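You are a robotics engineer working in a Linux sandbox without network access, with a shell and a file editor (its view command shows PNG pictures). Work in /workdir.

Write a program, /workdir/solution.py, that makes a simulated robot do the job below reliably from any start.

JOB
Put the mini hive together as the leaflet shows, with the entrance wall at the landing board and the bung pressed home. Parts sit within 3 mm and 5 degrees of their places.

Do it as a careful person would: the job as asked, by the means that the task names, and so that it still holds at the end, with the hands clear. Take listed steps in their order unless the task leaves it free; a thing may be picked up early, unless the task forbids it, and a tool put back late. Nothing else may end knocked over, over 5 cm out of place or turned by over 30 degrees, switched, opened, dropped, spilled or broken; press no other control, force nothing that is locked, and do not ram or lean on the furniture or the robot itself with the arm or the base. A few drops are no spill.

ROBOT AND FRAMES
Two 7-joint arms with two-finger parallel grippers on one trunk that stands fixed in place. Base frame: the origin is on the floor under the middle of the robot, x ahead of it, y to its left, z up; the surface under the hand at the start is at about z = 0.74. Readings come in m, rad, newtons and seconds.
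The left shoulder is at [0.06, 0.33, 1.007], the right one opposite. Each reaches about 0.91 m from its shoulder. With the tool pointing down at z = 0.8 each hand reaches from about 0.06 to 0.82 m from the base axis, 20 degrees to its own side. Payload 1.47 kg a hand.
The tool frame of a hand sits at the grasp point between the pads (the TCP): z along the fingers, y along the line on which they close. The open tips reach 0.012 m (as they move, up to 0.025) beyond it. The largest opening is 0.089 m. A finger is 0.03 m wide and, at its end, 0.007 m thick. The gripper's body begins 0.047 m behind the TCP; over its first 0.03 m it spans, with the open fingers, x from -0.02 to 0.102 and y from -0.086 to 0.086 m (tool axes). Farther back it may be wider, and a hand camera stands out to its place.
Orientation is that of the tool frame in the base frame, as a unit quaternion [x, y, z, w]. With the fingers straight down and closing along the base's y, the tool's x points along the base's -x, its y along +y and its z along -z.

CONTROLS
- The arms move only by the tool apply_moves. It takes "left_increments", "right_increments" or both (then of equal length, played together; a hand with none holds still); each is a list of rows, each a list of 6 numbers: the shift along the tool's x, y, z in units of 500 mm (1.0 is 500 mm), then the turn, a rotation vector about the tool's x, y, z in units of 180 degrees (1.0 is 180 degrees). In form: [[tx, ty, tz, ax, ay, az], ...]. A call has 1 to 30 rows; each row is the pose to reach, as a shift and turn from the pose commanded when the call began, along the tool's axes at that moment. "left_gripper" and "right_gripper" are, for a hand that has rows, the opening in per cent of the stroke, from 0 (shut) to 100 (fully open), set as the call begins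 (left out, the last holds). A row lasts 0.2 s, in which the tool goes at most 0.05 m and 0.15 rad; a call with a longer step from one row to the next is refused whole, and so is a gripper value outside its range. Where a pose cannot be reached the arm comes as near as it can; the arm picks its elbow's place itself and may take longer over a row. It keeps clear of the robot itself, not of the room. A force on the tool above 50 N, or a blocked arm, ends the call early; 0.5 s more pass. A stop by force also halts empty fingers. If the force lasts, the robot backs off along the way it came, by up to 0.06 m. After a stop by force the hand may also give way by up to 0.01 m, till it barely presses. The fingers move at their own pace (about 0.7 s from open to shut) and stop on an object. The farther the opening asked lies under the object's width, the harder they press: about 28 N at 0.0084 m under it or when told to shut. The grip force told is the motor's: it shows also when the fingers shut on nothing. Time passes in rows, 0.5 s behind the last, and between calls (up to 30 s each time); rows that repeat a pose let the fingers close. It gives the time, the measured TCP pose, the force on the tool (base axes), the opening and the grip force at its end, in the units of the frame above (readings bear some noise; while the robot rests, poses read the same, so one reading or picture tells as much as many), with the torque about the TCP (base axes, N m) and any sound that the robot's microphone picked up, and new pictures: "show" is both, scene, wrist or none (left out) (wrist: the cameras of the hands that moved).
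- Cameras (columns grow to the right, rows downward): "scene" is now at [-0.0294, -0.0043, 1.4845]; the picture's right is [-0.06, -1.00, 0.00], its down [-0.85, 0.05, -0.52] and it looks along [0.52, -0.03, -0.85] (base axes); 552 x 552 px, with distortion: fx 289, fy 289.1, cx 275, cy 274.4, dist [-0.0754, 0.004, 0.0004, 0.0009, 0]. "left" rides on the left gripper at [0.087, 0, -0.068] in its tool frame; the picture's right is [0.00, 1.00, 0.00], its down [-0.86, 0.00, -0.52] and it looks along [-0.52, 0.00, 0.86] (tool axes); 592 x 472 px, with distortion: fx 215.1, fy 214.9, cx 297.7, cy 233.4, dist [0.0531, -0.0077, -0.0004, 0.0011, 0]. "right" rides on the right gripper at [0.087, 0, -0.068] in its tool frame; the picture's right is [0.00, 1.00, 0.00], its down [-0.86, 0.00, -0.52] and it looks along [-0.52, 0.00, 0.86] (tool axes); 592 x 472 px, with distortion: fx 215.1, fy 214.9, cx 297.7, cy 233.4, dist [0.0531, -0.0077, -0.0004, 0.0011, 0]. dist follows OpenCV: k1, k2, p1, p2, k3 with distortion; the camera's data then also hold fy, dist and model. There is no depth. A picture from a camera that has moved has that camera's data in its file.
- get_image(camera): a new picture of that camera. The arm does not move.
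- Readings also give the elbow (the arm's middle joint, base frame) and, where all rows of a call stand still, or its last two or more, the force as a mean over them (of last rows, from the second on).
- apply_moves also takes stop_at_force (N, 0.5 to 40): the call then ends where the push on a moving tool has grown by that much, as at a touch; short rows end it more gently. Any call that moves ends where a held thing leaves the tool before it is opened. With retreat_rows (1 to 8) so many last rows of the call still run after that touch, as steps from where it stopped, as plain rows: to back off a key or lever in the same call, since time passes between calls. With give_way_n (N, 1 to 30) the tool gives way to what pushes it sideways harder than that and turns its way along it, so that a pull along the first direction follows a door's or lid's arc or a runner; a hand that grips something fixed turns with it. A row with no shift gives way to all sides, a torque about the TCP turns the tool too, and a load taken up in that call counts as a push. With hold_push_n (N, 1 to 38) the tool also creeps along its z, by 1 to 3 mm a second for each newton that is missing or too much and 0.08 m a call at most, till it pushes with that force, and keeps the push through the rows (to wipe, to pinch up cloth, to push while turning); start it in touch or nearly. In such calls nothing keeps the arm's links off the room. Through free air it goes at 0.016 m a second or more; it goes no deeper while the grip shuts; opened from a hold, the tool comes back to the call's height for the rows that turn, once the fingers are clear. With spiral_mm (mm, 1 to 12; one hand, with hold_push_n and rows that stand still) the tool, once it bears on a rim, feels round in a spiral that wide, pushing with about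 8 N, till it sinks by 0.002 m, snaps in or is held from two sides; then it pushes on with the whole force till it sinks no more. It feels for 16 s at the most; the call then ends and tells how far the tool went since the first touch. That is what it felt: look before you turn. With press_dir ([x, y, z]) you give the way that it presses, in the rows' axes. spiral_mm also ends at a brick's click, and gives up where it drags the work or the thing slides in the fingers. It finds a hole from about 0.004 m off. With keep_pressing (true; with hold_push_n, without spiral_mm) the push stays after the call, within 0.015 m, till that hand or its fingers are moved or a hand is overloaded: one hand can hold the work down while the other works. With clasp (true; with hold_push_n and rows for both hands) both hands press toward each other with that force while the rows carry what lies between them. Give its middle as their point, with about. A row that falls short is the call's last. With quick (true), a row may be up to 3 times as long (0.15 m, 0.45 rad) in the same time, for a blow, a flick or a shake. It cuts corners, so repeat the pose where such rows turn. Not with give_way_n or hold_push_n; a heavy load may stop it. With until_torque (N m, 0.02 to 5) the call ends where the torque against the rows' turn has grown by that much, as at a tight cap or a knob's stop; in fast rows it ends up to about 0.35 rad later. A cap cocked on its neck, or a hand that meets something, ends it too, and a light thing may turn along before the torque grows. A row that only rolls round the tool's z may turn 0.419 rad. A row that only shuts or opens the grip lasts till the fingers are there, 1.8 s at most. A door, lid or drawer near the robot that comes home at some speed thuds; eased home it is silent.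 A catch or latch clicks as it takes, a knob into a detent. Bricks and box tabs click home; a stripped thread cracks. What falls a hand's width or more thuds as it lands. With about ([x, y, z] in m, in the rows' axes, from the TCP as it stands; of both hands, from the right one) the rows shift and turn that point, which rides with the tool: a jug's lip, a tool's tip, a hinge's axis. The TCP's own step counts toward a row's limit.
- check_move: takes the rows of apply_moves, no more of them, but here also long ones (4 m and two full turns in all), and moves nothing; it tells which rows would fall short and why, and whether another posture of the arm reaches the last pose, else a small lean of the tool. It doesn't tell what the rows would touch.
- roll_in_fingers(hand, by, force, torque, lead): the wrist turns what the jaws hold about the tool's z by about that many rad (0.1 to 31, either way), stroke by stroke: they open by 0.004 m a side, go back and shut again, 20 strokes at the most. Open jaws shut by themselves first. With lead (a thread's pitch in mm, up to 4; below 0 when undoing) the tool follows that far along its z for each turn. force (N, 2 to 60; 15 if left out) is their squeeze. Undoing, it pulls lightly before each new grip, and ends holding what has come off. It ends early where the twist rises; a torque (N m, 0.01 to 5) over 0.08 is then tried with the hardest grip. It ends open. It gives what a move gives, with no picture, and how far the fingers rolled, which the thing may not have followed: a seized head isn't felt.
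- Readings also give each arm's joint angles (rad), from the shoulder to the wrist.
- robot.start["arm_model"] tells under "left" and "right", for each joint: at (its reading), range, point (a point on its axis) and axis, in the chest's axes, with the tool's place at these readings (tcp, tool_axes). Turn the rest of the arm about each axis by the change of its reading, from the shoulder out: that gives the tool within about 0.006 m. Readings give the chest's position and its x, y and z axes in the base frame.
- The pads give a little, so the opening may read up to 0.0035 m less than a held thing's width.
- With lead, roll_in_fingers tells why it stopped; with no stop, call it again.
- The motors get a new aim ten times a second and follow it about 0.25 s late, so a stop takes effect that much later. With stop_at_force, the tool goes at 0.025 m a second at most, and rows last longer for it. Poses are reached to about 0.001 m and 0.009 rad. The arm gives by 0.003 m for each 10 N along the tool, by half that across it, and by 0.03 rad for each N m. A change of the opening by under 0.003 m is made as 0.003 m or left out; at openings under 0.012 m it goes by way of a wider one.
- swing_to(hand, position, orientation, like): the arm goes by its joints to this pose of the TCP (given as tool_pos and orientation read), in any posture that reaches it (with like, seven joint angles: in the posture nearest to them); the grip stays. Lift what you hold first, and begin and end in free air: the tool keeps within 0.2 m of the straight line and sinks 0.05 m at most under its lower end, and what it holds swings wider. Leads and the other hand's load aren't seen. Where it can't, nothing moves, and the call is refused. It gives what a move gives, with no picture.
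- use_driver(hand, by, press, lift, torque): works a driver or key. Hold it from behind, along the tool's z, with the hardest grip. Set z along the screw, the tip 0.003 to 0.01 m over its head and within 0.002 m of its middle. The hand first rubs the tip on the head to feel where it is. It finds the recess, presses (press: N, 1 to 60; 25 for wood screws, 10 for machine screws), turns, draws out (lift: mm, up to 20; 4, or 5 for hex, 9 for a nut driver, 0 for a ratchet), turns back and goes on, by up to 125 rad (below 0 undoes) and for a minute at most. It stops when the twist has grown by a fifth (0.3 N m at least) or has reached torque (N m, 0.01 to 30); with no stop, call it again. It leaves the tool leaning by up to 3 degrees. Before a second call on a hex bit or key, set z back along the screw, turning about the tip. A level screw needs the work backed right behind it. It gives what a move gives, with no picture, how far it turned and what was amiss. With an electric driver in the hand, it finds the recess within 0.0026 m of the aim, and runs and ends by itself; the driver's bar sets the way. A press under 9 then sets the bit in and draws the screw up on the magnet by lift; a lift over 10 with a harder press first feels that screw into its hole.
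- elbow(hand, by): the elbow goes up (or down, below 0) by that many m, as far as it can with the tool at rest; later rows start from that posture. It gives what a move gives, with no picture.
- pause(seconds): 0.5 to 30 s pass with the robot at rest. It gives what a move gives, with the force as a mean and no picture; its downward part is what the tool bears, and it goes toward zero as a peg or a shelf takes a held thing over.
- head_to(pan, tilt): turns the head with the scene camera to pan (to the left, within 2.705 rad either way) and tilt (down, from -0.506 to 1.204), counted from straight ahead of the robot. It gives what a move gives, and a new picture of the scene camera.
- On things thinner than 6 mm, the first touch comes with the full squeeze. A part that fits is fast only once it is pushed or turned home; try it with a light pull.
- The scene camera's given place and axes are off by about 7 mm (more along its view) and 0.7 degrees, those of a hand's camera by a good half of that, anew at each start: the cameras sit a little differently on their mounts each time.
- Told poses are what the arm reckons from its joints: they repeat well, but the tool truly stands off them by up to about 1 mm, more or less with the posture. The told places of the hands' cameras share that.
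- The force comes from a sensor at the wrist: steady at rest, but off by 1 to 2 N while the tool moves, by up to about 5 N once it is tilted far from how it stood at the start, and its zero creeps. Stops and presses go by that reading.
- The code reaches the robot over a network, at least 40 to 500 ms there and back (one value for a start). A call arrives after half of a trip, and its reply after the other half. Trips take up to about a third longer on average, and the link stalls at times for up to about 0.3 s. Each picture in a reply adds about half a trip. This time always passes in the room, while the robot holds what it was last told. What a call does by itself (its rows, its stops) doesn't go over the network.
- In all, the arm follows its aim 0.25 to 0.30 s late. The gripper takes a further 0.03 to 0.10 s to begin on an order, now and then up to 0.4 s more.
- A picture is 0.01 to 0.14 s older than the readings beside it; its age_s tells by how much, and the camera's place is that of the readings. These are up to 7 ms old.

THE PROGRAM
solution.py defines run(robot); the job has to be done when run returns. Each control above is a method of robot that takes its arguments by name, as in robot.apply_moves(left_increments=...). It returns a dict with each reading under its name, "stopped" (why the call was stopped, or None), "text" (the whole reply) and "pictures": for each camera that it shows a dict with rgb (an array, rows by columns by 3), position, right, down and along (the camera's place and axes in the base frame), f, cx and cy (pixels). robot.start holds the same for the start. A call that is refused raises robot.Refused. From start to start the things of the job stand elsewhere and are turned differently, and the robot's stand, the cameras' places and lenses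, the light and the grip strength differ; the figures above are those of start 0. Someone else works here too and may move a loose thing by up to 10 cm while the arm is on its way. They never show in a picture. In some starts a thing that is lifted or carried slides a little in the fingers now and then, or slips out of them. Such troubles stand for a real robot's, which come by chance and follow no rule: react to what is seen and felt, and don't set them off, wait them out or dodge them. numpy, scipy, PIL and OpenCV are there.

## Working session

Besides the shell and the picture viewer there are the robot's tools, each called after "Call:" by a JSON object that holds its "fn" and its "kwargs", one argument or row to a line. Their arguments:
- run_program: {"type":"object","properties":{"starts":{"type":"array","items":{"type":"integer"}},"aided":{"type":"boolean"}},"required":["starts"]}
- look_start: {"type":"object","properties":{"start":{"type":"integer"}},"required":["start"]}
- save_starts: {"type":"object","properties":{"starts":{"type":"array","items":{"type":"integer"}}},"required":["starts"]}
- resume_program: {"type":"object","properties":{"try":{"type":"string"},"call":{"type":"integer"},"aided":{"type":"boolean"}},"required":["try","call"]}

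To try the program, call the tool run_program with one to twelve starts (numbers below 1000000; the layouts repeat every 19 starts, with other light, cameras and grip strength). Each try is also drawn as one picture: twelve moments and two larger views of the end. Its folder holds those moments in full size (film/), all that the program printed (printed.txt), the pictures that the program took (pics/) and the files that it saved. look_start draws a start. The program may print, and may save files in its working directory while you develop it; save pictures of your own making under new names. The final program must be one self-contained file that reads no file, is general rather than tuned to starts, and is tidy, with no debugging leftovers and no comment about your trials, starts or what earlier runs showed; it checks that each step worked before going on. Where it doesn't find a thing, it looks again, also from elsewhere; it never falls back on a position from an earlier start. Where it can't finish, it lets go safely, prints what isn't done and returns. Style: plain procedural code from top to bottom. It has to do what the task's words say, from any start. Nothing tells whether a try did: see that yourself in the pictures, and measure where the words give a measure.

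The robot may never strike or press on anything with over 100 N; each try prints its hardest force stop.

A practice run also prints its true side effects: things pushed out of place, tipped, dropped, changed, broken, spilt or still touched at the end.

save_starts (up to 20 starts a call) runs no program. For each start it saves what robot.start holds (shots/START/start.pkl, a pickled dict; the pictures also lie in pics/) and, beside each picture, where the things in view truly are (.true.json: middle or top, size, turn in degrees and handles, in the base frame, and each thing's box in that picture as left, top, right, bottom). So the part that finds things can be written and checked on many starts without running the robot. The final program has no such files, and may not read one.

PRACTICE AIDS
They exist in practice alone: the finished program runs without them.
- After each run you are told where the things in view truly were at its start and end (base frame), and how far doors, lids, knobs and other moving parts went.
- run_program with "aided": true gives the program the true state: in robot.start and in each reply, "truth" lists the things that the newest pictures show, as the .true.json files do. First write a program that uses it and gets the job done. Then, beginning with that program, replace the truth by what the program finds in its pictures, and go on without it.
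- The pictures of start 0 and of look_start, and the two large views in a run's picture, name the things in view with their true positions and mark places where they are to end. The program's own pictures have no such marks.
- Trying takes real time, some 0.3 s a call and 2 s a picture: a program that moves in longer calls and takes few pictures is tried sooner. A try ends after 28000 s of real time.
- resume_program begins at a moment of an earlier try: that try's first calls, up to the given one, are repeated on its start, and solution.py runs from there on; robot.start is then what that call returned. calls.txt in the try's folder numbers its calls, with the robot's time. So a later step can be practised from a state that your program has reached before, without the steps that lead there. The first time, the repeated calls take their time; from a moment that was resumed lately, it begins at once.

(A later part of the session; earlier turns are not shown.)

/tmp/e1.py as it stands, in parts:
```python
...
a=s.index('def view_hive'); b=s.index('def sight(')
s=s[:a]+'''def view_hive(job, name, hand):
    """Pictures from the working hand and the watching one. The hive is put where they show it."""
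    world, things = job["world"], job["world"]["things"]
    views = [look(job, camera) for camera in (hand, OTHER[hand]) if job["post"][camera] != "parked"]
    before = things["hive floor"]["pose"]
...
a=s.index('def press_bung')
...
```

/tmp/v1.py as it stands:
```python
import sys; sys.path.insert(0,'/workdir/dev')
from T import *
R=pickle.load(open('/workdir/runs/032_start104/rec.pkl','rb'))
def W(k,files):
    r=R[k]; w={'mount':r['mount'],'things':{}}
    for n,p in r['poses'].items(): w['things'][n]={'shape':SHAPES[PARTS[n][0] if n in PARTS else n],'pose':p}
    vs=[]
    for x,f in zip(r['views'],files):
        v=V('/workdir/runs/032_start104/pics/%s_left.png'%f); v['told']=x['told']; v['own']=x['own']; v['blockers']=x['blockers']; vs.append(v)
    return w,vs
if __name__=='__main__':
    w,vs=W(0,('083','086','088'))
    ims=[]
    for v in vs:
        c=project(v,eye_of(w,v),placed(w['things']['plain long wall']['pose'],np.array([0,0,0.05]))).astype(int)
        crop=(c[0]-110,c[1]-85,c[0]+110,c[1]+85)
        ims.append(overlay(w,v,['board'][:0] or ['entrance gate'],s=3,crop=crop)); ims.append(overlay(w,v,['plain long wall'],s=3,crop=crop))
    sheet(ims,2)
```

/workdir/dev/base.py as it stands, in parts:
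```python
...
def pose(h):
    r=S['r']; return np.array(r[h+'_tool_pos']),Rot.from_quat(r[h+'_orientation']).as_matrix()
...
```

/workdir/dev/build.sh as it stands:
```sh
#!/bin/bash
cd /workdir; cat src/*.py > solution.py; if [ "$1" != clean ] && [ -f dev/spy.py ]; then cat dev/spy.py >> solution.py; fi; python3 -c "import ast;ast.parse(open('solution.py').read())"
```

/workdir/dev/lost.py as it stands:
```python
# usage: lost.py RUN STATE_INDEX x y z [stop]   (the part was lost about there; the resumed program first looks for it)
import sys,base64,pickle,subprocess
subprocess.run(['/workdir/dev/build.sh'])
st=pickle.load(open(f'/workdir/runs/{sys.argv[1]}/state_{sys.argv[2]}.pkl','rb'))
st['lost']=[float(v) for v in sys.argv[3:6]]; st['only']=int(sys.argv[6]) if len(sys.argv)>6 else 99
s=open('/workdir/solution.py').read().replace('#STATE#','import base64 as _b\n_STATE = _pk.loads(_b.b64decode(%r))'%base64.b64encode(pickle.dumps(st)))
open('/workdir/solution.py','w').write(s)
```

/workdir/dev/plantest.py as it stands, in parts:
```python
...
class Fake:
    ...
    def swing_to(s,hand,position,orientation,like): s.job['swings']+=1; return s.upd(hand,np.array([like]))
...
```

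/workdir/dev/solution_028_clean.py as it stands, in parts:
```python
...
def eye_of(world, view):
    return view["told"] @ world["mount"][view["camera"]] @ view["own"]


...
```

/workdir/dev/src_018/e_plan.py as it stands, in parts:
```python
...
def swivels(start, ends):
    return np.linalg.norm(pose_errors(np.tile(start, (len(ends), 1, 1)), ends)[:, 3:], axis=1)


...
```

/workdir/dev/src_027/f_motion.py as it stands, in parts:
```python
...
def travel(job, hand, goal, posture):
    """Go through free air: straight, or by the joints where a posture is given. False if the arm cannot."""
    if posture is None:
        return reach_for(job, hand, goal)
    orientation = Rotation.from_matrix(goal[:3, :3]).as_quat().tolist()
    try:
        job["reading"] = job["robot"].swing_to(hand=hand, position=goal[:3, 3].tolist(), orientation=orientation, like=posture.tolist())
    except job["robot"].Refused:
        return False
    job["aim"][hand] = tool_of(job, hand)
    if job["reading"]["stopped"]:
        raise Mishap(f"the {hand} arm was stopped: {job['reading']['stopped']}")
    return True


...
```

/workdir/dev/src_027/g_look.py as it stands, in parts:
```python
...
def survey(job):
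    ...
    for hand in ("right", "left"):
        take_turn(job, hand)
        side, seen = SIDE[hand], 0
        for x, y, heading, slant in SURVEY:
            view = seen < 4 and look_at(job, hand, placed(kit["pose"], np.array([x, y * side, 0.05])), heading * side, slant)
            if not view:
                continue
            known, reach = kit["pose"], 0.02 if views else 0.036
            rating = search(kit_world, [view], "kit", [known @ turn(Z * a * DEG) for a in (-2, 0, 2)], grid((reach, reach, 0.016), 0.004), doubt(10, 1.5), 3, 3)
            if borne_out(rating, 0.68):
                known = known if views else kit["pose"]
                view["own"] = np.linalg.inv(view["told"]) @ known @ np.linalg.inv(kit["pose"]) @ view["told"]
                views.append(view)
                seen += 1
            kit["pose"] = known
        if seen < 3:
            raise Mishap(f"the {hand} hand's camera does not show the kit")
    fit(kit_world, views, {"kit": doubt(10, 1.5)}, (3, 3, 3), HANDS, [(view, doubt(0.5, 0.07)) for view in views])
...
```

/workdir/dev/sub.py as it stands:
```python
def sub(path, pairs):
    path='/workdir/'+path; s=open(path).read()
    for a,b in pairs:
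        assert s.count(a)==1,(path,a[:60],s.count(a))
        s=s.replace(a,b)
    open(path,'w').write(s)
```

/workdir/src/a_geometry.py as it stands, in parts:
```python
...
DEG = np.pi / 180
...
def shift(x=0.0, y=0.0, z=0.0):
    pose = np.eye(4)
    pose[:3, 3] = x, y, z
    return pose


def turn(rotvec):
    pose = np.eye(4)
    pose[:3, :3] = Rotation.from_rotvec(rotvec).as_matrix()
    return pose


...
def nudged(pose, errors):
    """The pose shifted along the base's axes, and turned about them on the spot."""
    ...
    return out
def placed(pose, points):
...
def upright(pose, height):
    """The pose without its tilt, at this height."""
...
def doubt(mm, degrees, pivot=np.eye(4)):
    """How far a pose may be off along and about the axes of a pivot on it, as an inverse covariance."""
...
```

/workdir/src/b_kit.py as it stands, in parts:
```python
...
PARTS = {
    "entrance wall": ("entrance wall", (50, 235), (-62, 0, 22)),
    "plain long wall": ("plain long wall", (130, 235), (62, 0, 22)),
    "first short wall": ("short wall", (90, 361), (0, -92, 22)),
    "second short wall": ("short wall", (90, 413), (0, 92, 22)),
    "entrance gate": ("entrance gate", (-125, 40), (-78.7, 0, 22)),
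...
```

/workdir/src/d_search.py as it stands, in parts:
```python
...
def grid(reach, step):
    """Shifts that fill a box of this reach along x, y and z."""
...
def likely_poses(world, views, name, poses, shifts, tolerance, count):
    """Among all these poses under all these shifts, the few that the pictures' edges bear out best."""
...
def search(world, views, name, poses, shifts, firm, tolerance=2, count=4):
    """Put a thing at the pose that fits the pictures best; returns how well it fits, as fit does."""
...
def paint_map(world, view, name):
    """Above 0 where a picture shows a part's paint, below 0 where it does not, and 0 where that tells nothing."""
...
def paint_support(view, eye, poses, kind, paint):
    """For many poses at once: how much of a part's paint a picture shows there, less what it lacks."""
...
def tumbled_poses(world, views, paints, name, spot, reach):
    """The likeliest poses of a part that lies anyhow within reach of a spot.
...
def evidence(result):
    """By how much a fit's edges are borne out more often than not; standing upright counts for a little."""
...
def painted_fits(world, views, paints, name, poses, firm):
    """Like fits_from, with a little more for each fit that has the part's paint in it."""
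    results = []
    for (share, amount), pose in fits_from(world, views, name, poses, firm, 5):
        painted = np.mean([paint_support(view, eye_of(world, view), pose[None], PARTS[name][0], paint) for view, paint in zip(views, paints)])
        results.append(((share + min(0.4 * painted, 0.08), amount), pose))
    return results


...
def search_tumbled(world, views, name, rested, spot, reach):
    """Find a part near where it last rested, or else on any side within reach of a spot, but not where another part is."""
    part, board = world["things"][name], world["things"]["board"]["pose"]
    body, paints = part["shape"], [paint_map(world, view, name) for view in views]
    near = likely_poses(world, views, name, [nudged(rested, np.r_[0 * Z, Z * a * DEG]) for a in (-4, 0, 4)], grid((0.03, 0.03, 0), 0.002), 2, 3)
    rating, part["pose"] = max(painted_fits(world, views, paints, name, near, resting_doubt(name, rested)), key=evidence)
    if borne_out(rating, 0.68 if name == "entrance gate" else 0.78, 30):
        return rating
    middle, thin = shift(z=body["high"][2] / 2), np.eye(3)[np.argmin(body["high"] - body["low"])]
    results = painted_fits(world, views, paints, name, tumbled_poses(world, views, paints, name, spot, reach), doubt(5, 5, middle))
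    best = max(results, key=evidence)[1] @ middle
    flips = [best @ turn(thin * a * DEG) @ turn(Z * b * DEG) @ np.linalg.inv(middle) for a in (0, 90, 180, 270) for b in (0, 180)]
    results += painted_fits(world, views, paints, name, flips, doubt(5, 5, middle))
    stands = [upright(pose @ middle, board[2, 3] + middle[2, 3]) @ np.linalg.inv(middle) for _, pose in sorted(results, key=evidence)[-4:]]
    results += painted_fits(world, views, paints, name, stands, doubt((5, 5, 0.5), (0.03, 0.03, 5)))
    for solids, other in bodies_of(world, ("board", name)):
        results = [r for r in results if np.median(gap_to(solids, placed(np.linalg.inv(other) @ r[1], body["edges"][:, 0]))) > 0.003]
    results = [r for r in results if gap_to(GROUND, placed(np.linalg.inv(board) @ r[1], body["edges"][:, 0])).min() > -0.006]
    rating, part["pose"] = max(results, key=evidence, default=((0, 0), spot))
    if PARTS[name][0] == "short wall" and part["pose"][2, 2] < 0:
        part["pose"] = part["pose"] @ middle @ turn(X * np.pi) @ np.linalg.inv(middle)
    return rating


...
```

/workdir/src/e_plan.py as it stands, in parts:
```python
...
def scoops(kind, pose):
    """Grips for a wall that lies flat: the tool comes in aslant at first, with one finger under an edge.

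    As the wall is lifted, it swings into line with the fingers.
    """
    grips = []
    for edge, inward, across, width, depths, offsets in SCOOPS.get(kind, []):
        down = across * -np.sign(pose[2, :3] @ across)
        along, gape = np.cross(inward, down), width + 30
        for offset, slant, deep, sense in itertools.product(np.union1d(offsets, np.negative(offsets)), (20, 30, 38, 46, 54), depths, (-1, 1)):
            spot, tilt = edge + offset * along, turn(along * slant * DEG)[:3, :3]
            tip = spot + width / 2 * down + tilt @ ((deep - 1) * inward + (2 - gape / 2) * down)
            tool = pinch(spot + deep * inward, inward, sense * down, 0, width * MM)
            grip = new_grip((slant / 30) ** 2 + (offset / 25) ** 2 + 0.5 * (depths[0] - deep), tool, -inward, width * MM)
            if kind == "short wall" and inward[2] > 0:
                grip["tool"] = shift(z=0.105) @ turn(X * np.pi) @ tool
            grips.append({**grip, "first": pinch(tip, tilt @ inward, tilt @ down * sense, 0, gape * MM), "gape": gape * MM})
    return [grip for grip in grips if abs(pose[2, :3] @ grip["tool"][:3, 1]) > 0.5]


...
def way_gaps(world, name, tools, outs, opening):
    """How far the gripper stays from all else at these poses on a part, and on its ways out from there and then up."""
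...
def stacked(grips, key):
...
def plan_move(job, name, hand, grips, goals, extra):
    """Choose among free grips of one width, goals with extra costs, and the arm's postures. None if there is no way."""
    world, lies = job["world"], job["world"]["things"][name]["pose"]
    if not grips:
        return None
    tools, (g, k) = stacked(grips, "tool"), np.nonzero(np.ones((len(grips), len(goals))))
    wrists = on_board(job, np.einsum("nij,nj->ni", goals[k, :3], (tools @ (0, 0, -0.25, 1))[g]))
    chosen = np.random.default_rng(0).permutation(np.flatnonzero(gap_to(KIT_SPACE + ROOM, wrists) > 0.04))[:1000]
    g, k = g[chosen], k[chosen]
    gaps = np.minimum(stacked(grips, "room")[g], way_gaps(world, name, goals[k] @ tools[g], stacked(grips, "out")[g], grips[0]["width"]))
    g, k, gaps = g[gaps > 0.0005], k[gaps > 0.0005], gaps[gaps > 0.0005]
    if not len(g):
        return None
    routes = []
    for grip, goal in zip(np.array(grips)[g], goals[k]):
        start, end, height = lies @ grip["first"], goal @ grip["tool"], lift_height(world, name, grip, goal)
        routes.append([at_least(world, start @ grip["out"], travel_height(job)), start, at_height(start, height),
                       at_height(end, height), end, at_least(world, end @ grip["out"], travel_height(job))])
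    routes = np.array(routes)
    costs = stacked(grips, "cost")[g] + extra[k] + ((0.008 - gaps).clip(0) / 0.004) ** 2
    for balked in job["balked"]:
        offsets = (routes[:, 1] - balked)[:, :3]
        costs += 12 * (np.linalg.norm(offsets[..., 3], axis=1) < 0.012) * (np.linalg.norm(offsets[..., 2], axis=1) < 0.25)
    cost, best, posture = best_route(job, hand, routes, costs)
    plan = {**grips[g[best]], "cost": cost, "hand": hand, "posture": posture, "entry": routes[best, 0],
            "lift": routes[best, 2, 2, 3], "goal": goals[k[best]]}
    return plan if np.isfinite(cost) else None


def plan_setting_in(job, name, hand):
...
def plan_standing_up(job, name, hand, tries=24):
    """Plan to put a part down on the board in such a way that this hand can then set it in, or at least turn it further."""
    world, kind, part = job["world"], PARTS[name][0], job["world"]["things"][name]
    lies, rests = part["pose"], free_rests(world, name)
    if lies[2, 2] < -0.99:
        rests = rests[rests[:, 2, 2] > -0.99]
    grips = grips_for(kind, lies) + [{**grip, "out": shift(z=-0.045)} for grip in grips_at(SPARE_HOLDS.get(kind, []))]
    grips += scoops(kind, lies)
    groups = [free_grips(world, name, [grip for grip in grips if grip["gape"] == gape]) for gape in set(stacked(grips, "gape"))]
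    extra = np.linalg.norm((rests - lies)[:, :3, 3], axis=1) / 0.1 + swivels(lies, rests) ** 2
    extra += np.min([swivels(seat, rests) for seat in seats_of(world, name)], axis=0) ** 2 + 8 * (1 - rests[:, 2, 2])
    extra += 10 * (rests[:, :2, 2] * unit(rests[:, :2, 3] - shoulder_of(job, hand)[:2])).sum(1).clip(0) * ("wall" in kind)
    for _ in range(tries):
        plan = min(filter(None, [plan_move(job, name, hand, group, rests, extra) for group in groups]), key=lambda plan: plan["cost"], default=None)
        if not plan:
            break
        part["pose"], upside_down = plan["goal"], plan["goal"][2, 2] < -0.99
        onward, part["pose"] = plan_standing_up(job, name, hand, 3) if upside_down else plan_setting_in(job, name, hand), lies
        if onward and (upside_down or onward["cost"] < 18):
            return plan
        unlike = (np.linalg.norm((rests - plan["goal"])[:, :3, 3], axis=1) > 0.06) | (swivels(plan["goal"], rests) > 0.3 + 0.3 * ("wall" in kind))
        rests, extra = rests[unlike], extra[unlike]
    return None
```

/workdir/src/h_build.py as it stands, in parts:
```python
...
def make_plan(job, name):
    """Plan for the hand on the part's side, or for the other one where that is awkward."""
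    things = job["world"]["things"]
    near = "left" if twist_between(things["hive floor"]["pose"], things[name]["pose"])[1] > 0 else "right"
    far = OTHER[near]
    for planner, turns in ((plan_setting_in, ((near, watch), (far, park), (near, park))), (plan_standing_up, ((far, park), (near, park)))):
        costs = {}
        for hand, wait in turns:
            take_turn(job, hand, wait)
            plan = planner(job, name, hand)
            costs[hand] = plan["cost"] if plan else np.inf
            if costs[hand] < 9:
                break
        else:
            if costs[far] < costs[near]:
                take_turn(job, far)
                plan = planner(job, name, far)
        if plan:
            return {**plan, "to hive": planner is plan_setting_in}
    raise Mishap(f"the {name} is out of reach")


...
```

View /tmp/a.png

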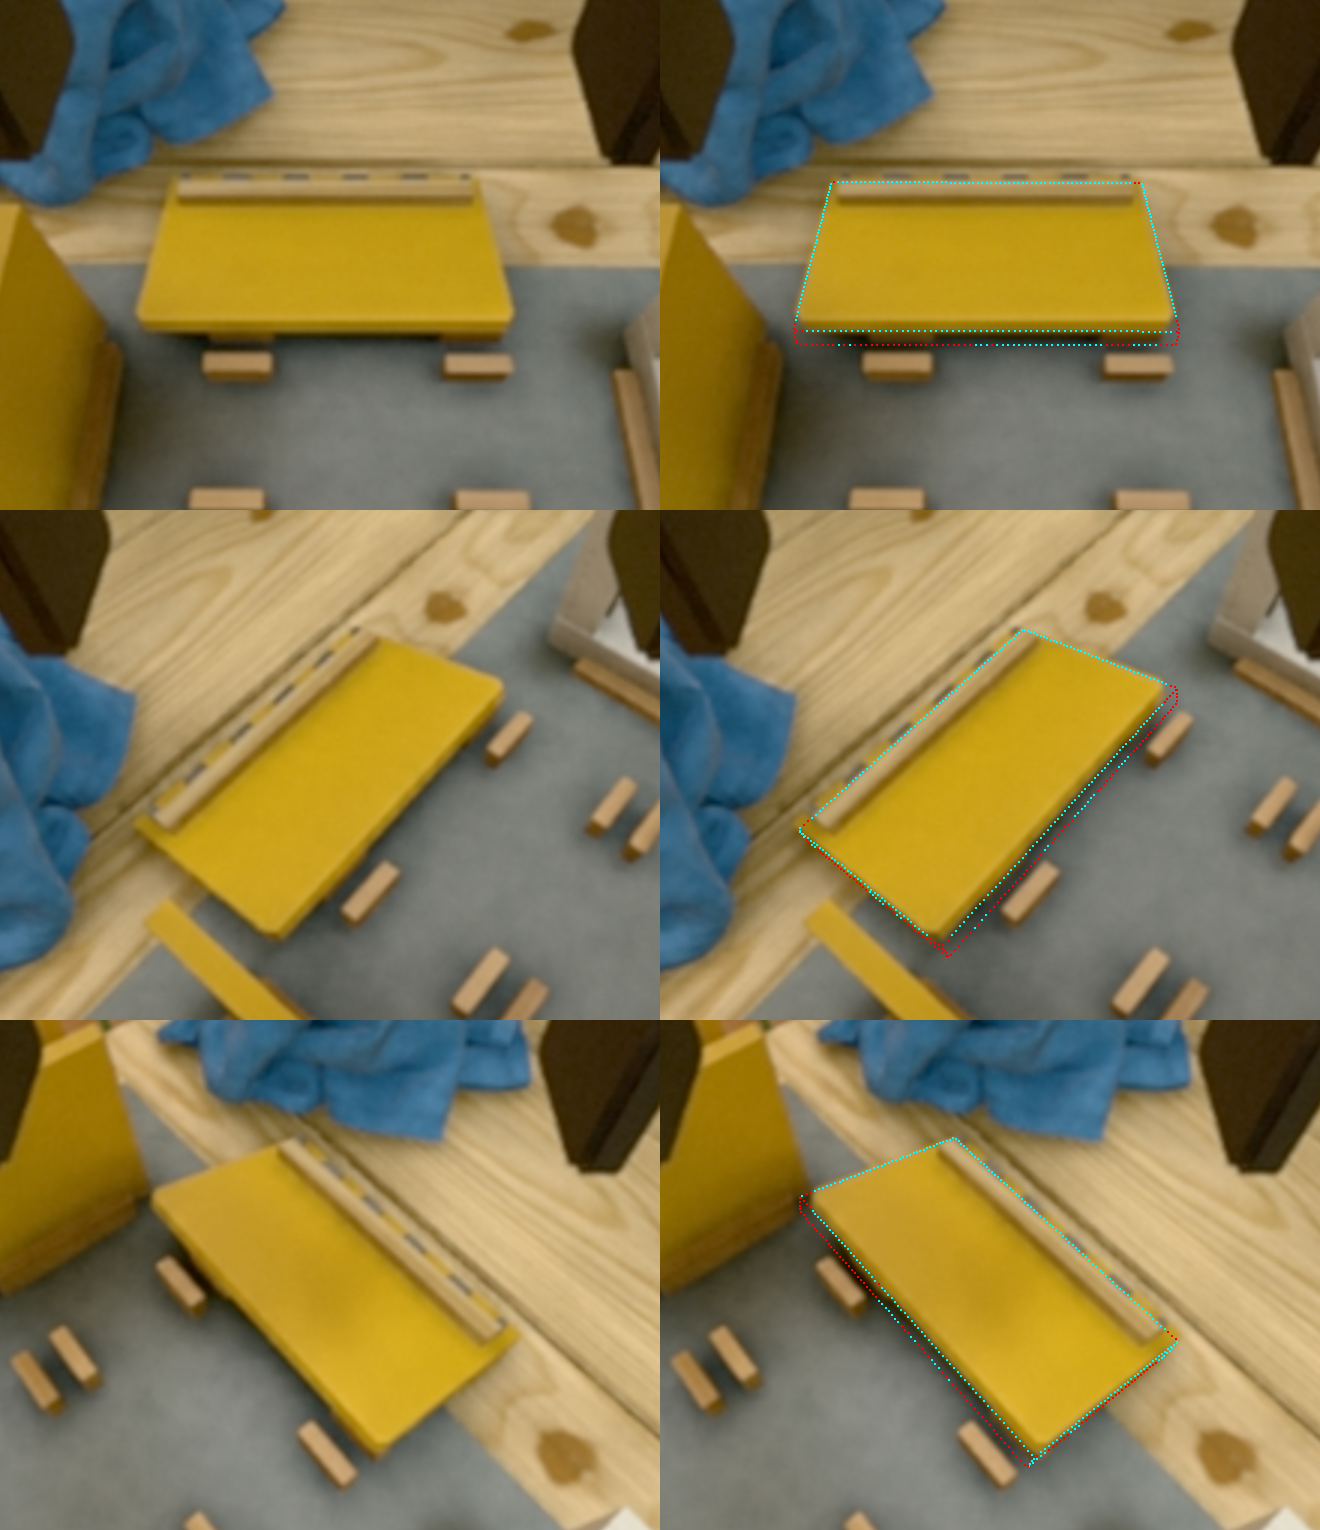

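```bash
cd /workdir/dev; export OMP_NUM_THREADS=1 OPENBLAS_NUM_THREADS=1; cat > /tmp/v2.py <<'E'
import sys; sys.path.insert(0,'/tmp')
from v1 import *
w,vs=W(0,('083','086','088')); n='plain long wall'; part=w['things'][n]; body=part['shape']; mid=(body['low']+body['high'])/2
paints=[paint_map(w,v,n) for v in vs]; middle=shift(z=0.0525)
def show(rs):
    for r in rs:
        p=r[1]; print('q%.2f n%d ev %.0f'%(*r[0],evidence(r)),(placed(p,mid)*1e3).round(1),'x',p[:3,0],'z',p[:3,2])
true=shift(0.656,0.051,0.763)@turn(Y*106*DEG)@shift(*-mid)
show(painted_fits(w,vs,paints,n,[true],doubt(5,5,middle)))
print('found'); P=tumbled_poses(w,vs,paints,n,upright(shift(0.63,0.05,0),0.75),0.15)
rs=painted_fits(w,vs,paints,n,P,doubt(5,5,middle)); show(rs)
best=max(rs,key=evidence)[1]@middle
flips=[best@turn(X*a*DEG)@turn(Z*b*DEG)@np.linalg.inv(middle) for a in (0,90,180,270) for b in (0,180)]
print('flips'); show(painted_fits(w,vs,paints,n,flips,doubt(5,5,middle)))
t=time.time(); L=likely_poses(w,vs,n,flips,grid((0.012,0.012,0.008),0.002),2,4); print('searched flips',time.time()-t); show(painted_fits(w,vs,paints,n,L,doubt(5,5,middle)))
E
python3 /tmp/v2.py
```

```text
q0.86 n403 ev 145 [656.1  51.3 763.1] x [-0.27  0.   -0.96] z [ 0.96  0.01 -0.27]
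found
q0.60 n396 ev 39 [644.9  51.  772.1] x [-0.41  0.   -0.91] z [ 0.91  0.   -0.41]
q0.60 n412 ev 39 [647.5  51.  765.4] x [-0.26  0.02 -0.97] z [ 0.97 -0.01 -0.26]
flips
q0.63 n409 ev 51 [648.9  51.  765.3] x [-0.29  0.01 -0.96] z [ 0.96 -0.   -0.29]
q0.71 n305 ev 65 [648.2  51.3 757.3] x [ 0.27 -0.    0.96] z [ 0.96  0.01 -0.27]
q0.32 n362 ev -64 [649.6  51.2 760.3] x [-0.32 -0.01 -0.95] z [-0.01 -1.    0.02]
q0.35 n279 ev -42 [646.9  50.8 753. ] x [0.32 0.02 0.95] z [-0.01 -1.    0.02]
q0.55 n419 ev 24 [650.1  51.2 765.3] x [-0.27  0.   -0.96] z [-0.96 -0.01  0.27]
q0.72 n306 ev 67 [648.2  51.3 757.3] x [ 0.27 -0.    0.96] z [-0.96 -0.01  0.27]
q0.32 n364 ev -66 [649.3  50.7 760.3] x [-0.32 -0.02 -0.95] z [ 0.01  1.   -0.02]
q0.35 n278 ev -42 [646.9  50.8 752.8] x [0.32 0.02 0.95] z [ 0.01  1.   -0.02]
searched flips 0.5837798118591309
q0.86 n303 ev 111 [656.2  51.3 757.4] x [ 0.19 -0.    0.98] z [-0.98 -0.    0.19]
q0.83 n300 ev 99 [654.1  51.4 755.5] x [ 0.27 -0.    0.96] z [ 0.96  0.01 -0.27]
q0.86 n403 ev 145 [656.1  51.3 763.1] x [-0.27  0.   -0.96] z [ 0.96  0.01 -0.27]
```

```bash
cd /workdir; export OMP_NUM_THREADS=1 OPENBLAS_NUM_THREADS=1; python3 - <<'E'
import sys; sys.path.insert(0,'dev')
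from sub import sub
sub('src/d_search.py',[("""    results += painted_fits(world, views, paints, name, flips, doubt(5, 5, middle))
""","""    flips += likely_poses(world, views, name, flips, grid((0.012, 0.012, 0.008), 0.002), 2, 6)
    results += painted_fits(world, views, paints, name, flips, doubt(5, 5, middle))
""")])
E
cd dev; timeout 1500 python3 tp.py 2>/dev/null | cut -c1-200
```

```text
BAD 0:80 fourth wax frame q0.98 n306 #0 err [-85. -50. -39.] tilt 97/31 18s
BAD 11:69 entrance gate q0.76 n79 #0 err [ 3.  0. -1.] tilt 0/7 1s
BAD 11:72 first wax frame q0.81 n191 #0 err [165.  32. -14.] tilt 74/48 19s
BAD 15:72 second wax frame q0.97 n216 #0 err [ 119. -144.   10.] tilt 79/102 19s
BAD 15:75 third wax frame q0.98 n276 #0 err [128.  24.   5.] tilt 79/90 19s
BAD 17:74 second wax frame q0.00 n0 #0 err [-78. -84.  39.] tilt 0/92 18s
BAD 2:68 entrance gate q0.69 n98 #0 err [-1. -0.  1.] tilt 0/6 1s
BAD 2:74 second wax frame q0.92 n259 #0 err [  46. -214.   35.] tilt 39/102 19s
BAD 4:65 second short wall q0.93 n233 #0 err [-163.   88.  -28.] tilt 87/0 19s
BAD 4:68 entrance gate q0.68 n133 #0 err [ 12.   0. -10.] tilt 51/0 18s
BAD 7:62 first short wall q0.39 n144 #0 err [ 219. -108. -104.] tilt 0/0 18s
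BAD 8:78 fourth wax frame q0.87 n332 #0 err [  54. -168.   -3.] tilt 32/0 19s
52 of 64 ok; q: [0.71, 0.74, 0.79, 0.8, 0.81, 0.82, 0.83, 0.83, 0.84, 0.84, 0.87, 0.87] ranks [0, 0, 0, 0, 0, 0, 0, 0, 0, 0, 0, 0]
```

```bash
cd /workdir; cp dev/solution_028_clean.py solution.py; grep -n "flips" src/d_search.py; ls /tmp/*.txt /tmp/*.log 2>/dev/null | head
```

```text
203:    flips = [best @ turn(thin * a * DEG) @ turn(Z * b * DEG) @ np.linalg.inv(middle) for a in (0, 90, 180, 270) for b in (0, 180)]
204:    flips += likely_poses(world, views, name, flips, grid((0.012, 0.012, 0.008), 0.002), 2, 6)
205:    results += painted_fits(world, views, paints, name, flips, doubt(5, 5, middle))
/tmp/p1.txt
/tmp/p2.txt
/tmp/pa.txt
/tmp/pb.txt
/tmp/tp.txt
```

```bash
cut -c1-160 /tmp/tp.txt | tail -20; ls -la /tmp/tp.txt
```

```text
BAD 15:75 third wax frame q0.90 n273 #4 err [128.  24.   5.] tilt 79/90 16s
BAD 17:59 plain long wall q0.72 n371 #1 err [5. 1. 6.] tilt 129/51 16s
BAD 2:68 entrance gate q0.61 n92 #8 err [ 0. -0.  2.] tilt 17/6 16s
BAD 2:74 second wax frame q0.87 n259 #1 err [  46. -214.   35.] tilt 39/102 17s
BAD 2:77 third wax frame q0.48 n262 #2 err [-16. -73.  12.] tilt 112/0 16s
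BAD 4:59 plain long wall q0.93 n216 #12 err [ 9. -0. -0.] tilt 7/8 18s gt 0
BAD 4:62 first short wall q0.83 n80 #11 err [  39. -116.   -4.] tilt 6/0 11s
BAD 4:65 second short wall q0.85 n232 #6 err [-163.   88.  -28.] tilt 87/0 15s
BAD 4:68 entrance gate q0.52 n117 #19 err [ 12.   1. -11.] tilt 56/0 19s gt 0
BAD 7:59 plain long wall q0.89 n266 #13 err [ 9. -1.  1.] tilt 1/0 20s gt 0
BAD 7:62 first short wall q0.67 n134 #11 err [  40.  -24. -105.] tilt 1/0 16s gt 0
BAD 7:65 second short wall q0.26 n289 #19 err [  52. -215.   17.] tilt 79/0 17s
BAD 7:68 entrance gate q0.71 n105 #3 err [-0.  1. -3.] tilt 5/0 17s gt 0
BAD 7:71 first wax frame q0.43 n158 #7 err [ 146. -177.   36.] tilt 108/82 18s gt 1
BAD 7:74 second wax frame q0.35 n184 #7 err [ 167. -141.   18.] tilt 27/82 19s gt 1
BAD 8:66 entrance gate q0.70 n78 #11 err [ 0. -1.  1.] tilt 7/0 16s gt 0
BAD 8:69 first wax frame q0.64 n127 #5 err [ 221. -175.   39.] tilt 47/102 18s gt 1
BAD 8:72 second wax frame q0.57 n145 #16 err [217. -70.  -4.] tilt 86/0 17s gt 1
BAD 8:78 fourth wax frame q0.79 n330 #1 err [  54. -168.   -3.] tilt 32/0 16s gt 1
39 of 64 ok; q: [0.72, 0.72, 0.74, 0.77, 0.79, 0.8, 0.83, 0.84, 0.84, 0.85, 0.85, 0.85] ranks [8, 8, 8, 8, 8, 9, 10, 12, 12, 13, 13, 16]
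-rw-r--r-- 1 agent agent 2085 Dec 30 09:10 /tmp/tp.txt
```

```bash
cd /workdir; export OMP_NUM_THREADS=1 OPENBLAS_NUM_THREADS=1; cp src/d_search.py /tmp/d_search.keep; sed -i '204d' src/d_search.py; cd dev; (timeout 500 python3 tp.py 0:80 11:69 11:72 15:72 15:75 17:74 2:68 2:74 4:65 4:68 7:62 8:78 2>/dev/null | cut -c1-160) ; cp /tmp/d_search.keep ../src/d_search.py; grep -c "flips +=" ../src/d_search.py
```

```text
BAD 0:80 fourth wax frame q0.98 n306 #0 err [-85. -50. -39.] tilt 97/31 21s
BAD 11:69 entrance gate q0.76 n79 #0 err [ 3.  0. -1.] tilt 0/7 2s
BAD 11:72 first wax frame q0.81 n191 #0 err [165.  32. -14.] tilt 74/48 21s
BAD 15:72 second wax frame q0.97 n216 #0 err [ 119. -144.   10.] tilt 79/102 20s
BAD 15:75 third wax frame q0.98 n276 #0 err [128.  24.   5.] tilt 79/90 20s
BAD 17:74 second wax frame q0.00 n0 #0 err [-78. -84.  39.] tilt 0/92 22s
BAD 2:68 entrance gate q0.69 n98 #0 err [-1. -0.  1.] tilt 0/6 1s
BAD 2:74 second wax frame q0.92 n259 #0 err [  46. -214.   35.] tilt 39/102 21s
BAD 4:65 second short wall q0.93 n233 #0 err [-163.   88.  -28.] tilt 87/0 20s
BAD 4:68 entrance gate q0.68 n133 #0 err [ 12.   0. -10.] tilt 51/0 20s
BAD 7:62 first short wall q0.39 n144 #0 err [ 219. -108. -104.] tilt 0/0 22s
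BAD 8:78 fourth wax frame q0.87 n332 #0 err [  54. -168.   -3.] tilt 32/0 20s
0 of 12 ok; q: [] ranks []
1
```

```bash
cd /workdir; python3 dev/lost.py 029_start104 1 0.63 0.05 0.9 1; grep -c "" solution.py
```

```text
1843
```

Call:
{"fn": "resume_program", "kwargs": {
  "try": "028_start104",
  "call": 62,
  "aided": true
}}

```text
start 104: the program ran to its end; ended at 373 s after 84 calls; force stops 0; side effects: none; picture: runs/033_start104/film.png
truly, at the start (base frame, m): entrance wall middle [0.524, 0.035, 0.802], turned -90.0 degrees; short wall middle [0.56, 0.213, 0.802], turned -90.0 degrees; plain long wall middle [0.596, 0.035, 0.802], turned 90.0 degrees; short wall middle [0.56, 0.161, 0.802], turned -90.0 degrees; wax frame middle [0.375, 0.205, 0.797], turned -90.0 degrees; wax frame middle [0.375, 0.149, 0.797], turned -90.0 degrees; wax frame middle [0.375, 0.093, 0.797], turned -90.0 degrees; wax frame middle [0.375, 0.037, 0.797], turned -90.0 degrees; frame feeder middle [0.375, -0.019, 0.797], turned -90.0 degrees; entrance gate middle [0.345, -0.16, 0.77], turned -90.0 degrees; crown board middle [0.373, -0.49, 0.761], turned -90.0 degrees; hive roof middle [0.56, -0.49, 0.791], turned -90.0 degrees; cork bung middle [0.276, -0.277, 0.751], turned -173.0 degrees; hive floor middle [0.521, -0.2, 0.813], turned -90.0 degrees; mini hive work board middle [0.47, -0.2, 0.753], turned -90.0 degrees
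truly, at the end (base frame, m): entrance wall middle [0.482, -0.2, 0.824], turned -90.0 degrees; short wall middle [0.56, 0.213, 0.802], turned -90.0 degrees; plain long wall middle [0.598, -0.198, 0.824], turned 90.0 degrees; short wall middle [0.56, 0.161, 0.802], turned -90.0 degrees; wax frame middle [0.375, 0.205, 0.797], turned -90.0 degrees; wax frame middle [0.375, 0.149, 0.797], turned -90.0 degrees; wax frame middle [0.375, 0.093, 0.797], turned -90.0 degrees; wax frame middle [0.375, 0.037, 0.797], turned -90.0 degrees; frame feeder middle [0.375, -0.019, 0.797], turned -90.0 degrees; entrance gate middle [0.345, -0.16, 0.77], turned -90.0 degrees; crown board middle [0.373, -0.49, 0.761], turned -90.0 degrees; hive roof middle [0.56, -0.49, 0.791], turned -90.0 degrees; cork bung middle [0.276, -0.277, 0.751], turned -173.0 degrees
Stopped: enough. Not put in: first short wall, second short wall, entrance gate, first wax frame, second wax frame, third wax frame, fourth wax frame, frame feeder, crown board, cork bung, hive roof.
```

```bash
cd /workdir; cp dev/solution_028_clean.py solution.py; cut -c1-200 runs/033_start104/log.txt | grep -v "own \|hive floor"
```

```text
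  59   122    swing left
  61   128    swing left
  62   128    TUMBLED#0 plain long wall q0.84 n402 [656.   51.3 763. ] yaw 179.3 tilt 105.9 21.0s TRUE plain long wall [ 0.   0.3 -0. ] 106
  62   128 ==== STATE 1 plain long wall
  64   152    fingers 0.0 -> 0.0 F [0.5, -0.3, 0.6]
  64   152 WATCH right watching [-260.1 -234.2 300.0 | 11.50 164.42 20.91] [ 1.1 -1.5 -0.9  2.4 -0.9  1.6 -2.5]
  64   152 PLAN plain long wall left None
  66   159 PLAN plain long wall right None
  67   161 PLAN plain long wall left None
  68   162 PLAN plain long wall right None
  68   162 PLAN plain long wall right cost 6.3 lean 66 x [-0.2  0.4  0.9] tcp [-4. 10. 98.]
  68   162 PLAN plain long wall right cost 30.5 lean 28 x [-0.  1.  0.] tcp [  0. -20. -11.]
  68   162 STAND w10 gape 40 slant 46 room 2.8 [-106.2 -34.5 85.6 | 87.75 23.51 23.51] lean 90
  69   193 PLAN plain long wall left cost 10.5 lean 47 x [-0.3 -0.6 -0.7] tcp [-4. 42. 98.]
  69   193 PLAN plain long wall left cost 27.2 lean 39 x [ 0.  -0.8  0.6] tcp [ 0. 80. 21.]
  69   193 STAND w10 gape 24 slant 0 room 3.1 [66.3 265.5 85.6 | 87.75 -23.51 -23.51] lean 51
  69   193 PLAN plain long wall left cost 32.7 lean 54 x [ 0. -1. -0.] tcp [  0. -20. -11.]
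  69   193 STAND w10 gape 40 slant 20 room 3.6 [80.0 220.0 105.0 | 0.00 180.00 0.00] lean 0
  70   224 PLAN plain long wall right None
  70   224 PLAN plain long wall right cost 6.3 lean 66 x [-0.2  0.4  0.9] tcp [-4. 10. 98.]
  70   224 PLAN plain long wall right cost 30.5 lean 28 x [-0.  1.  0.] tcp [  0. -20. -11.]
  70   224 STAND w10 gape 40 slant 46 room 2.8 [-106.2 -34.5 85.6 | 87.75 23.51 23.51] lean 90
  73   259    fit#1 plain long wall q0.85 n166 [0.6 0.3 1.0 | 0.13 -0.05 -0.17]
  74   261    fingers 40.0 -> 39.9 F [-0.1, 0.2, -0.8]
  76   262    fit#2 plain long wall q0.67 n229 [0.4 -0.0 0.5 | 0.32 -0.99 -0.38]
  78   266    lower free left 0.0 step 5 F [0.3, 0.0, -0.8] M [0.0, -0.01, 0.0]
  79   267    fingers 0.0 -> 24.1 F [-1.0, -0.4, 5.6]
  84   276    search#4 plain long wall q0.79 n138 [ 365.6 -237.3 1047.1] yaw 32.1 tilt 93.7 0.3s
  84   276    fit#5 plain long wall q0.81 n126 [0.1 -0.4 -1.0 | -0.21 -0.81 -0.07]
  84   276    off seat [-0.5 211.0 -1.5 | -0.28 -0.86 0.04] 
  86   279    search#7 plain long wall q0.90 n138 [ 363.9 -233.4  872.2] yaw 30.5 tilt 88.9 0.3s
  86   279    fit#8 plain long wall q0.90 n134 [0.3 -1.4 -1.4 | -0.56 -0.31 -0.05]
  86   279    off seat [-0.4 38.9 -0.5 | -0.52 0.46 0.09] 
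  88   283    lower TOUCH left 4.8 step 1 F [0.1, 3.3, -3.6] M [-0.43, -0.26, -0.24]
  89   284    fingers 14.6 -> 14.3 F [-0.5, 3.1, -3.4]
  93   298    swing right
  97   305    swing right
  98   305    TUMBLED#9 plain long wall q0.83 n328 [ 388.2 -278.1  837.2] yaw 33.0 tilt 90.0 1.7s TRUE plain long wall [0.2 0.9 2.2] 90
 101   315    fingers 0.0 -> 0.0 F [0.5, -0.7, 0.2]
 101   315 WATCH left watching [-215.6 273.3 300.0 | 2.16 165.83 -22.65] [ 1.2 -0.3 -0.5  2.3 -0.1  0.8 -2.4]
 101   315 PLAN plain long wall right cost 7.3 lean 66 x [-0.2  0.3  0.9] tcp [-4. 10. 98.]
 102   322    swing right
 103   322    fit#10 plain long wall q0.94 n64 [0.7 -0.4 1.3 | 0.24 -0.49 -0.28]
 104   324    fingers 32.0 -> 32.5 F [1.0, -0.6, 4.2]
 106   325    fit#11 plain long wall q0.93 n134 [-0.0 -2.7 -0.0 | -0.64 0.01 0.03]
 108   328    lower free left 0.0 step 5 F [1.3, -1.2, 4.4] M [-0.43, -0.24, 0.07]
 109   330    fingers 0.0 -> 17.8 F [1.0, -1.0, 4.5]
 114   337    search#14 plain long wall q0.77 n252 [ 602.8 -200.   896.7] yaw -0.1 tilt 0.3 0.7s
 114   337    fit#15 plain long wall q0.77 n252 [-0.2 -0.0 -0.8 | 0.14 0.08 0.17]
 114   337    off seat [0.5 -0.8 125.1 | 0.17 -0.28 -0.06] 
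 116   340    lower free left -0.2 step 5 F [-0.8, 1.1, -2.4] M [-0.23, -0.1, 0.06]
 118   340    search#18 plain long wall q0.77 n246 [ 602.5 -199.6  882.6] yaw -0.1 tilt 0.3 0.6s
 118   340    fit#19 plain long wall q0.77 n246 [-0.2 -0.1 -0.6 | 0.08 0.07 0.15]
 118   340    off seat [0.5 -0.5 110.9 | 0.18 -0.23 -0.15] 
 127   352    lower free left -0.2 step 1 F [0.1, -0.4, -1.8] M [-0.33, -0.2, 0.03]
 128   357    lower free left -1.0 step 4 F [-0.6, 1.0, -2.2] M [-0.24, -0.16, 0.1]
 129   360    lower TOUCH left 4.5 step 1 F [-1.1, 0.8, -0.9] M [-0.15, -0.15, 0.1]
 130   361    fingers 22.5 -> 22.4 F [-1.0, 1.0, -1.3]
 134   364    fit#22 plain long wall q0.83 n152 [0.4 -0.2 0.2 | -0.21 -0.29 -0.20]
 134   364 HOME plain long wall [0.4 -0.2 0.2 | -0.21 -0.29 -0.20]
 134   364 ==== STATE 2 first short wall
 134   364 MISHAP enough
 138   373 real 388 s, cpu 133 s
```

```bash
cd /workdir; cat src/*.py > /tmp/all.py; awk 'length>135{print FILENAME":"FNR": "length}' src/*.py; python3 - <<'E'
import ast,re,collections
s=open('/tmp/all.py').read(); t=ast.parse(s)
names=[n.name for n in t.body if isinstance(n,(ast.FunctionDef,ast.ClassDef))]+[x.id for n in t.body if isinstance(n,ast.Assign) for tg in n.targets for x in ast.walk(tg) if isinstance(x,ast.Name)]
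use=collections.Counter(x.id for x in ast.walk(t) if isinstance(x,ast.Name) and isinstance(x.ctx,ast.Load))
print('unused',[n for n in names if not use[n]])
for f in t.body:
    if isinstance(f,ast.FunctionDef):
        st={x.id for x in ast.walk(f) if isinstance(x,ast.Name) and isinstance(x.ctx,ast.Store)}|{a.arg for a in f.args.args}
        ld={x.id for x in ast.walk(f) if isinstance(x,ast.Name) and isinstance(x.ctx,ast.Load)}
        if st-ld-{'_'}: print(f.name,st-ld-{'_'})
E
```

```text
src/d_search.py:179: 142
src/d_search.py:196: 144
src/d_search.py:206: 139
src/e_plan.py:247: 142
src/e_plan.py:331: 137
src/e_plan.py:392: 148
src/e_plan.py:399: 146
src/f_motion.py:96: 136
src/g_look.py:64: 160
src/h_build.py:232: 139
unused ['run']
```

```bash
cd /workdir; python3 - <<'E'
import sys; sys.path.insert(0,'dev')
from sub import sub
sub('src/d_search.py',[
("""        painted = np.mean([paint_support(view, eye_of(world, view), pose[None], PARTS[name][0], paint) for view, paint in zip(views, paints)])
""","""        painted = np.mean([paint_support(view, eye_of(world, view), pose[None], PARTS[name][0], paint)
                           for view, paint in zip(views, paints)])
"""),
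("""    near = likely_poses(world, views, name, [nudged(rested, np.r_[0 * Z, Z * a * DEG]) for a in (-4, 0, 4)], grid((0.03, 0.03, 0), 0.002), 2, 3)
""","""    near = [nudged(rested, np.r_[0 * Z, Z * a * DEG]) for a in (-4, 0, 4)]
    near = likely_poses(world, views, name, near, grid((0.03, 0.03, 0), 0.002), 2, 3)
"""),
("""    stands = [upright(pose @ middle, board[2, 3] + middle[2, 3]) @ np.linalg.inv(middle) for _, pose in sorted(results, key=evidence)[-4:]]
""","""    stands = [upright(pose @ middle, board[2, 3]) for _, pose in sorted(results, key=evidence)[-4:]]
"""),
])
sub('src/e_plan.py',[
("""        for offset, slant, deep, sense in itertools.product(np.union1d(offsets, np.negative(offsets)), (20, 30, 38, 46, 54), depths, (-1, 1)):
""","""        offsets = np.union1d(offsets, np.negative(offsets))
        for offset, slant, deep, sense in itertools.product(offsets, (20, 30, 38, 46, 54), depths, (-1, 1)):
"""),
("""    gaps = np.minimum(stacked(grips, "room")[g], way_gaps(world, name, goals[k] @ tools[g], stacked(grips, "out")[g], grips[0]["width"]))
""","""    gaps = way_gaps(world, name, goals[k] @ tools[g], stacked(grips, "out")[g], grips[0]["width"])
    gaps = np.minimum(gaps, stacked(grips, "room")[g])
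"""),
("""        plan = min(filter(None, [plan_move(job, name, hand, group, rests, extra) for group in groups]), key=lambda plan: plan["cost"], default=None)
        if not plan:
            break
""","""        plans = list(filter(None, [plan_move(job, name, hand, group, rests, extra) for group in groups]))
        if not plans:
            break
        plan = min(plans, key=lambda plan: plan["cost"])
"""),
("""        onward, part["pose"] = plan_standing_up(job, name, hand, 3) if upside_down else plan_setting_in(job, name, hand), lies
""","""        onward = plan_standing_up(job, name, hand, 3) if upside_down else plan_setting_in(job, name, hand)
        part["pose"] = lies
"""),
("""        unlike = (np.linalg.norm((rests - plan["goal"])[:, :3, 3], axis=1) > 0.06) | (swivels(plan["goal"], rests) > 0.3 + 0.3 * ("wall" in kind))
""","""        unlike = np.linalg.norm((rests - plan["goal"])[:, :3, 3], axis=1) > 0.06
        unlike |= swivels(plan["goal"], rests) > (0.6 if "wall" in kind else 0.3)
"""),
])
sub('src/f_motion.py',[
("""        job["reading"] = job["robot"].swing_to(hand=hand, position=goal[:3, 3].tolist(), orientation=orientation, like=posture.tolist())
""","""        job["reading"] = job["robot"].swing_to(hand=hand, position=goal[:3, 3].tolist(), orientation=orientation,
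                                               like=posture.tolist())
""")])
sub('src/g_look.py',[
("""            rating = search(kit_world, [view], "kit", [known @ turn(Z * a * DEG) for a in (-2, 0, 2)], grid((reach, reach, 0.016), 0.004), doubt(10, 1.5), 3, 3)
""","""            poses = [known @ turn(Z * a * DEG) for a in (-2, 0, 2)]
            rating = search(kit_world, [view], "kit", poses, grid((reach, reach, 0.016), 0.004), doubt(10, 1.5), 3, 3)
""")])
sub('src/h_build.py',[
("""    for planner, turns in ((plan_setting_in, ((near, watch), (far, park), (near, park))), (plan_standing_up, ((far, park), (near, park)))):
""","""    for planner, turns in ((plan_setting_in, ((near, watch), (far, park), (near, park))),
                           (plan_standing_up, ((far, park), (near, park)))):
""")])
E
dev/build.sh; awk 'length>135{print FILENAME":"FNR": "length}' src/*.py
```

```text
(no output)
```

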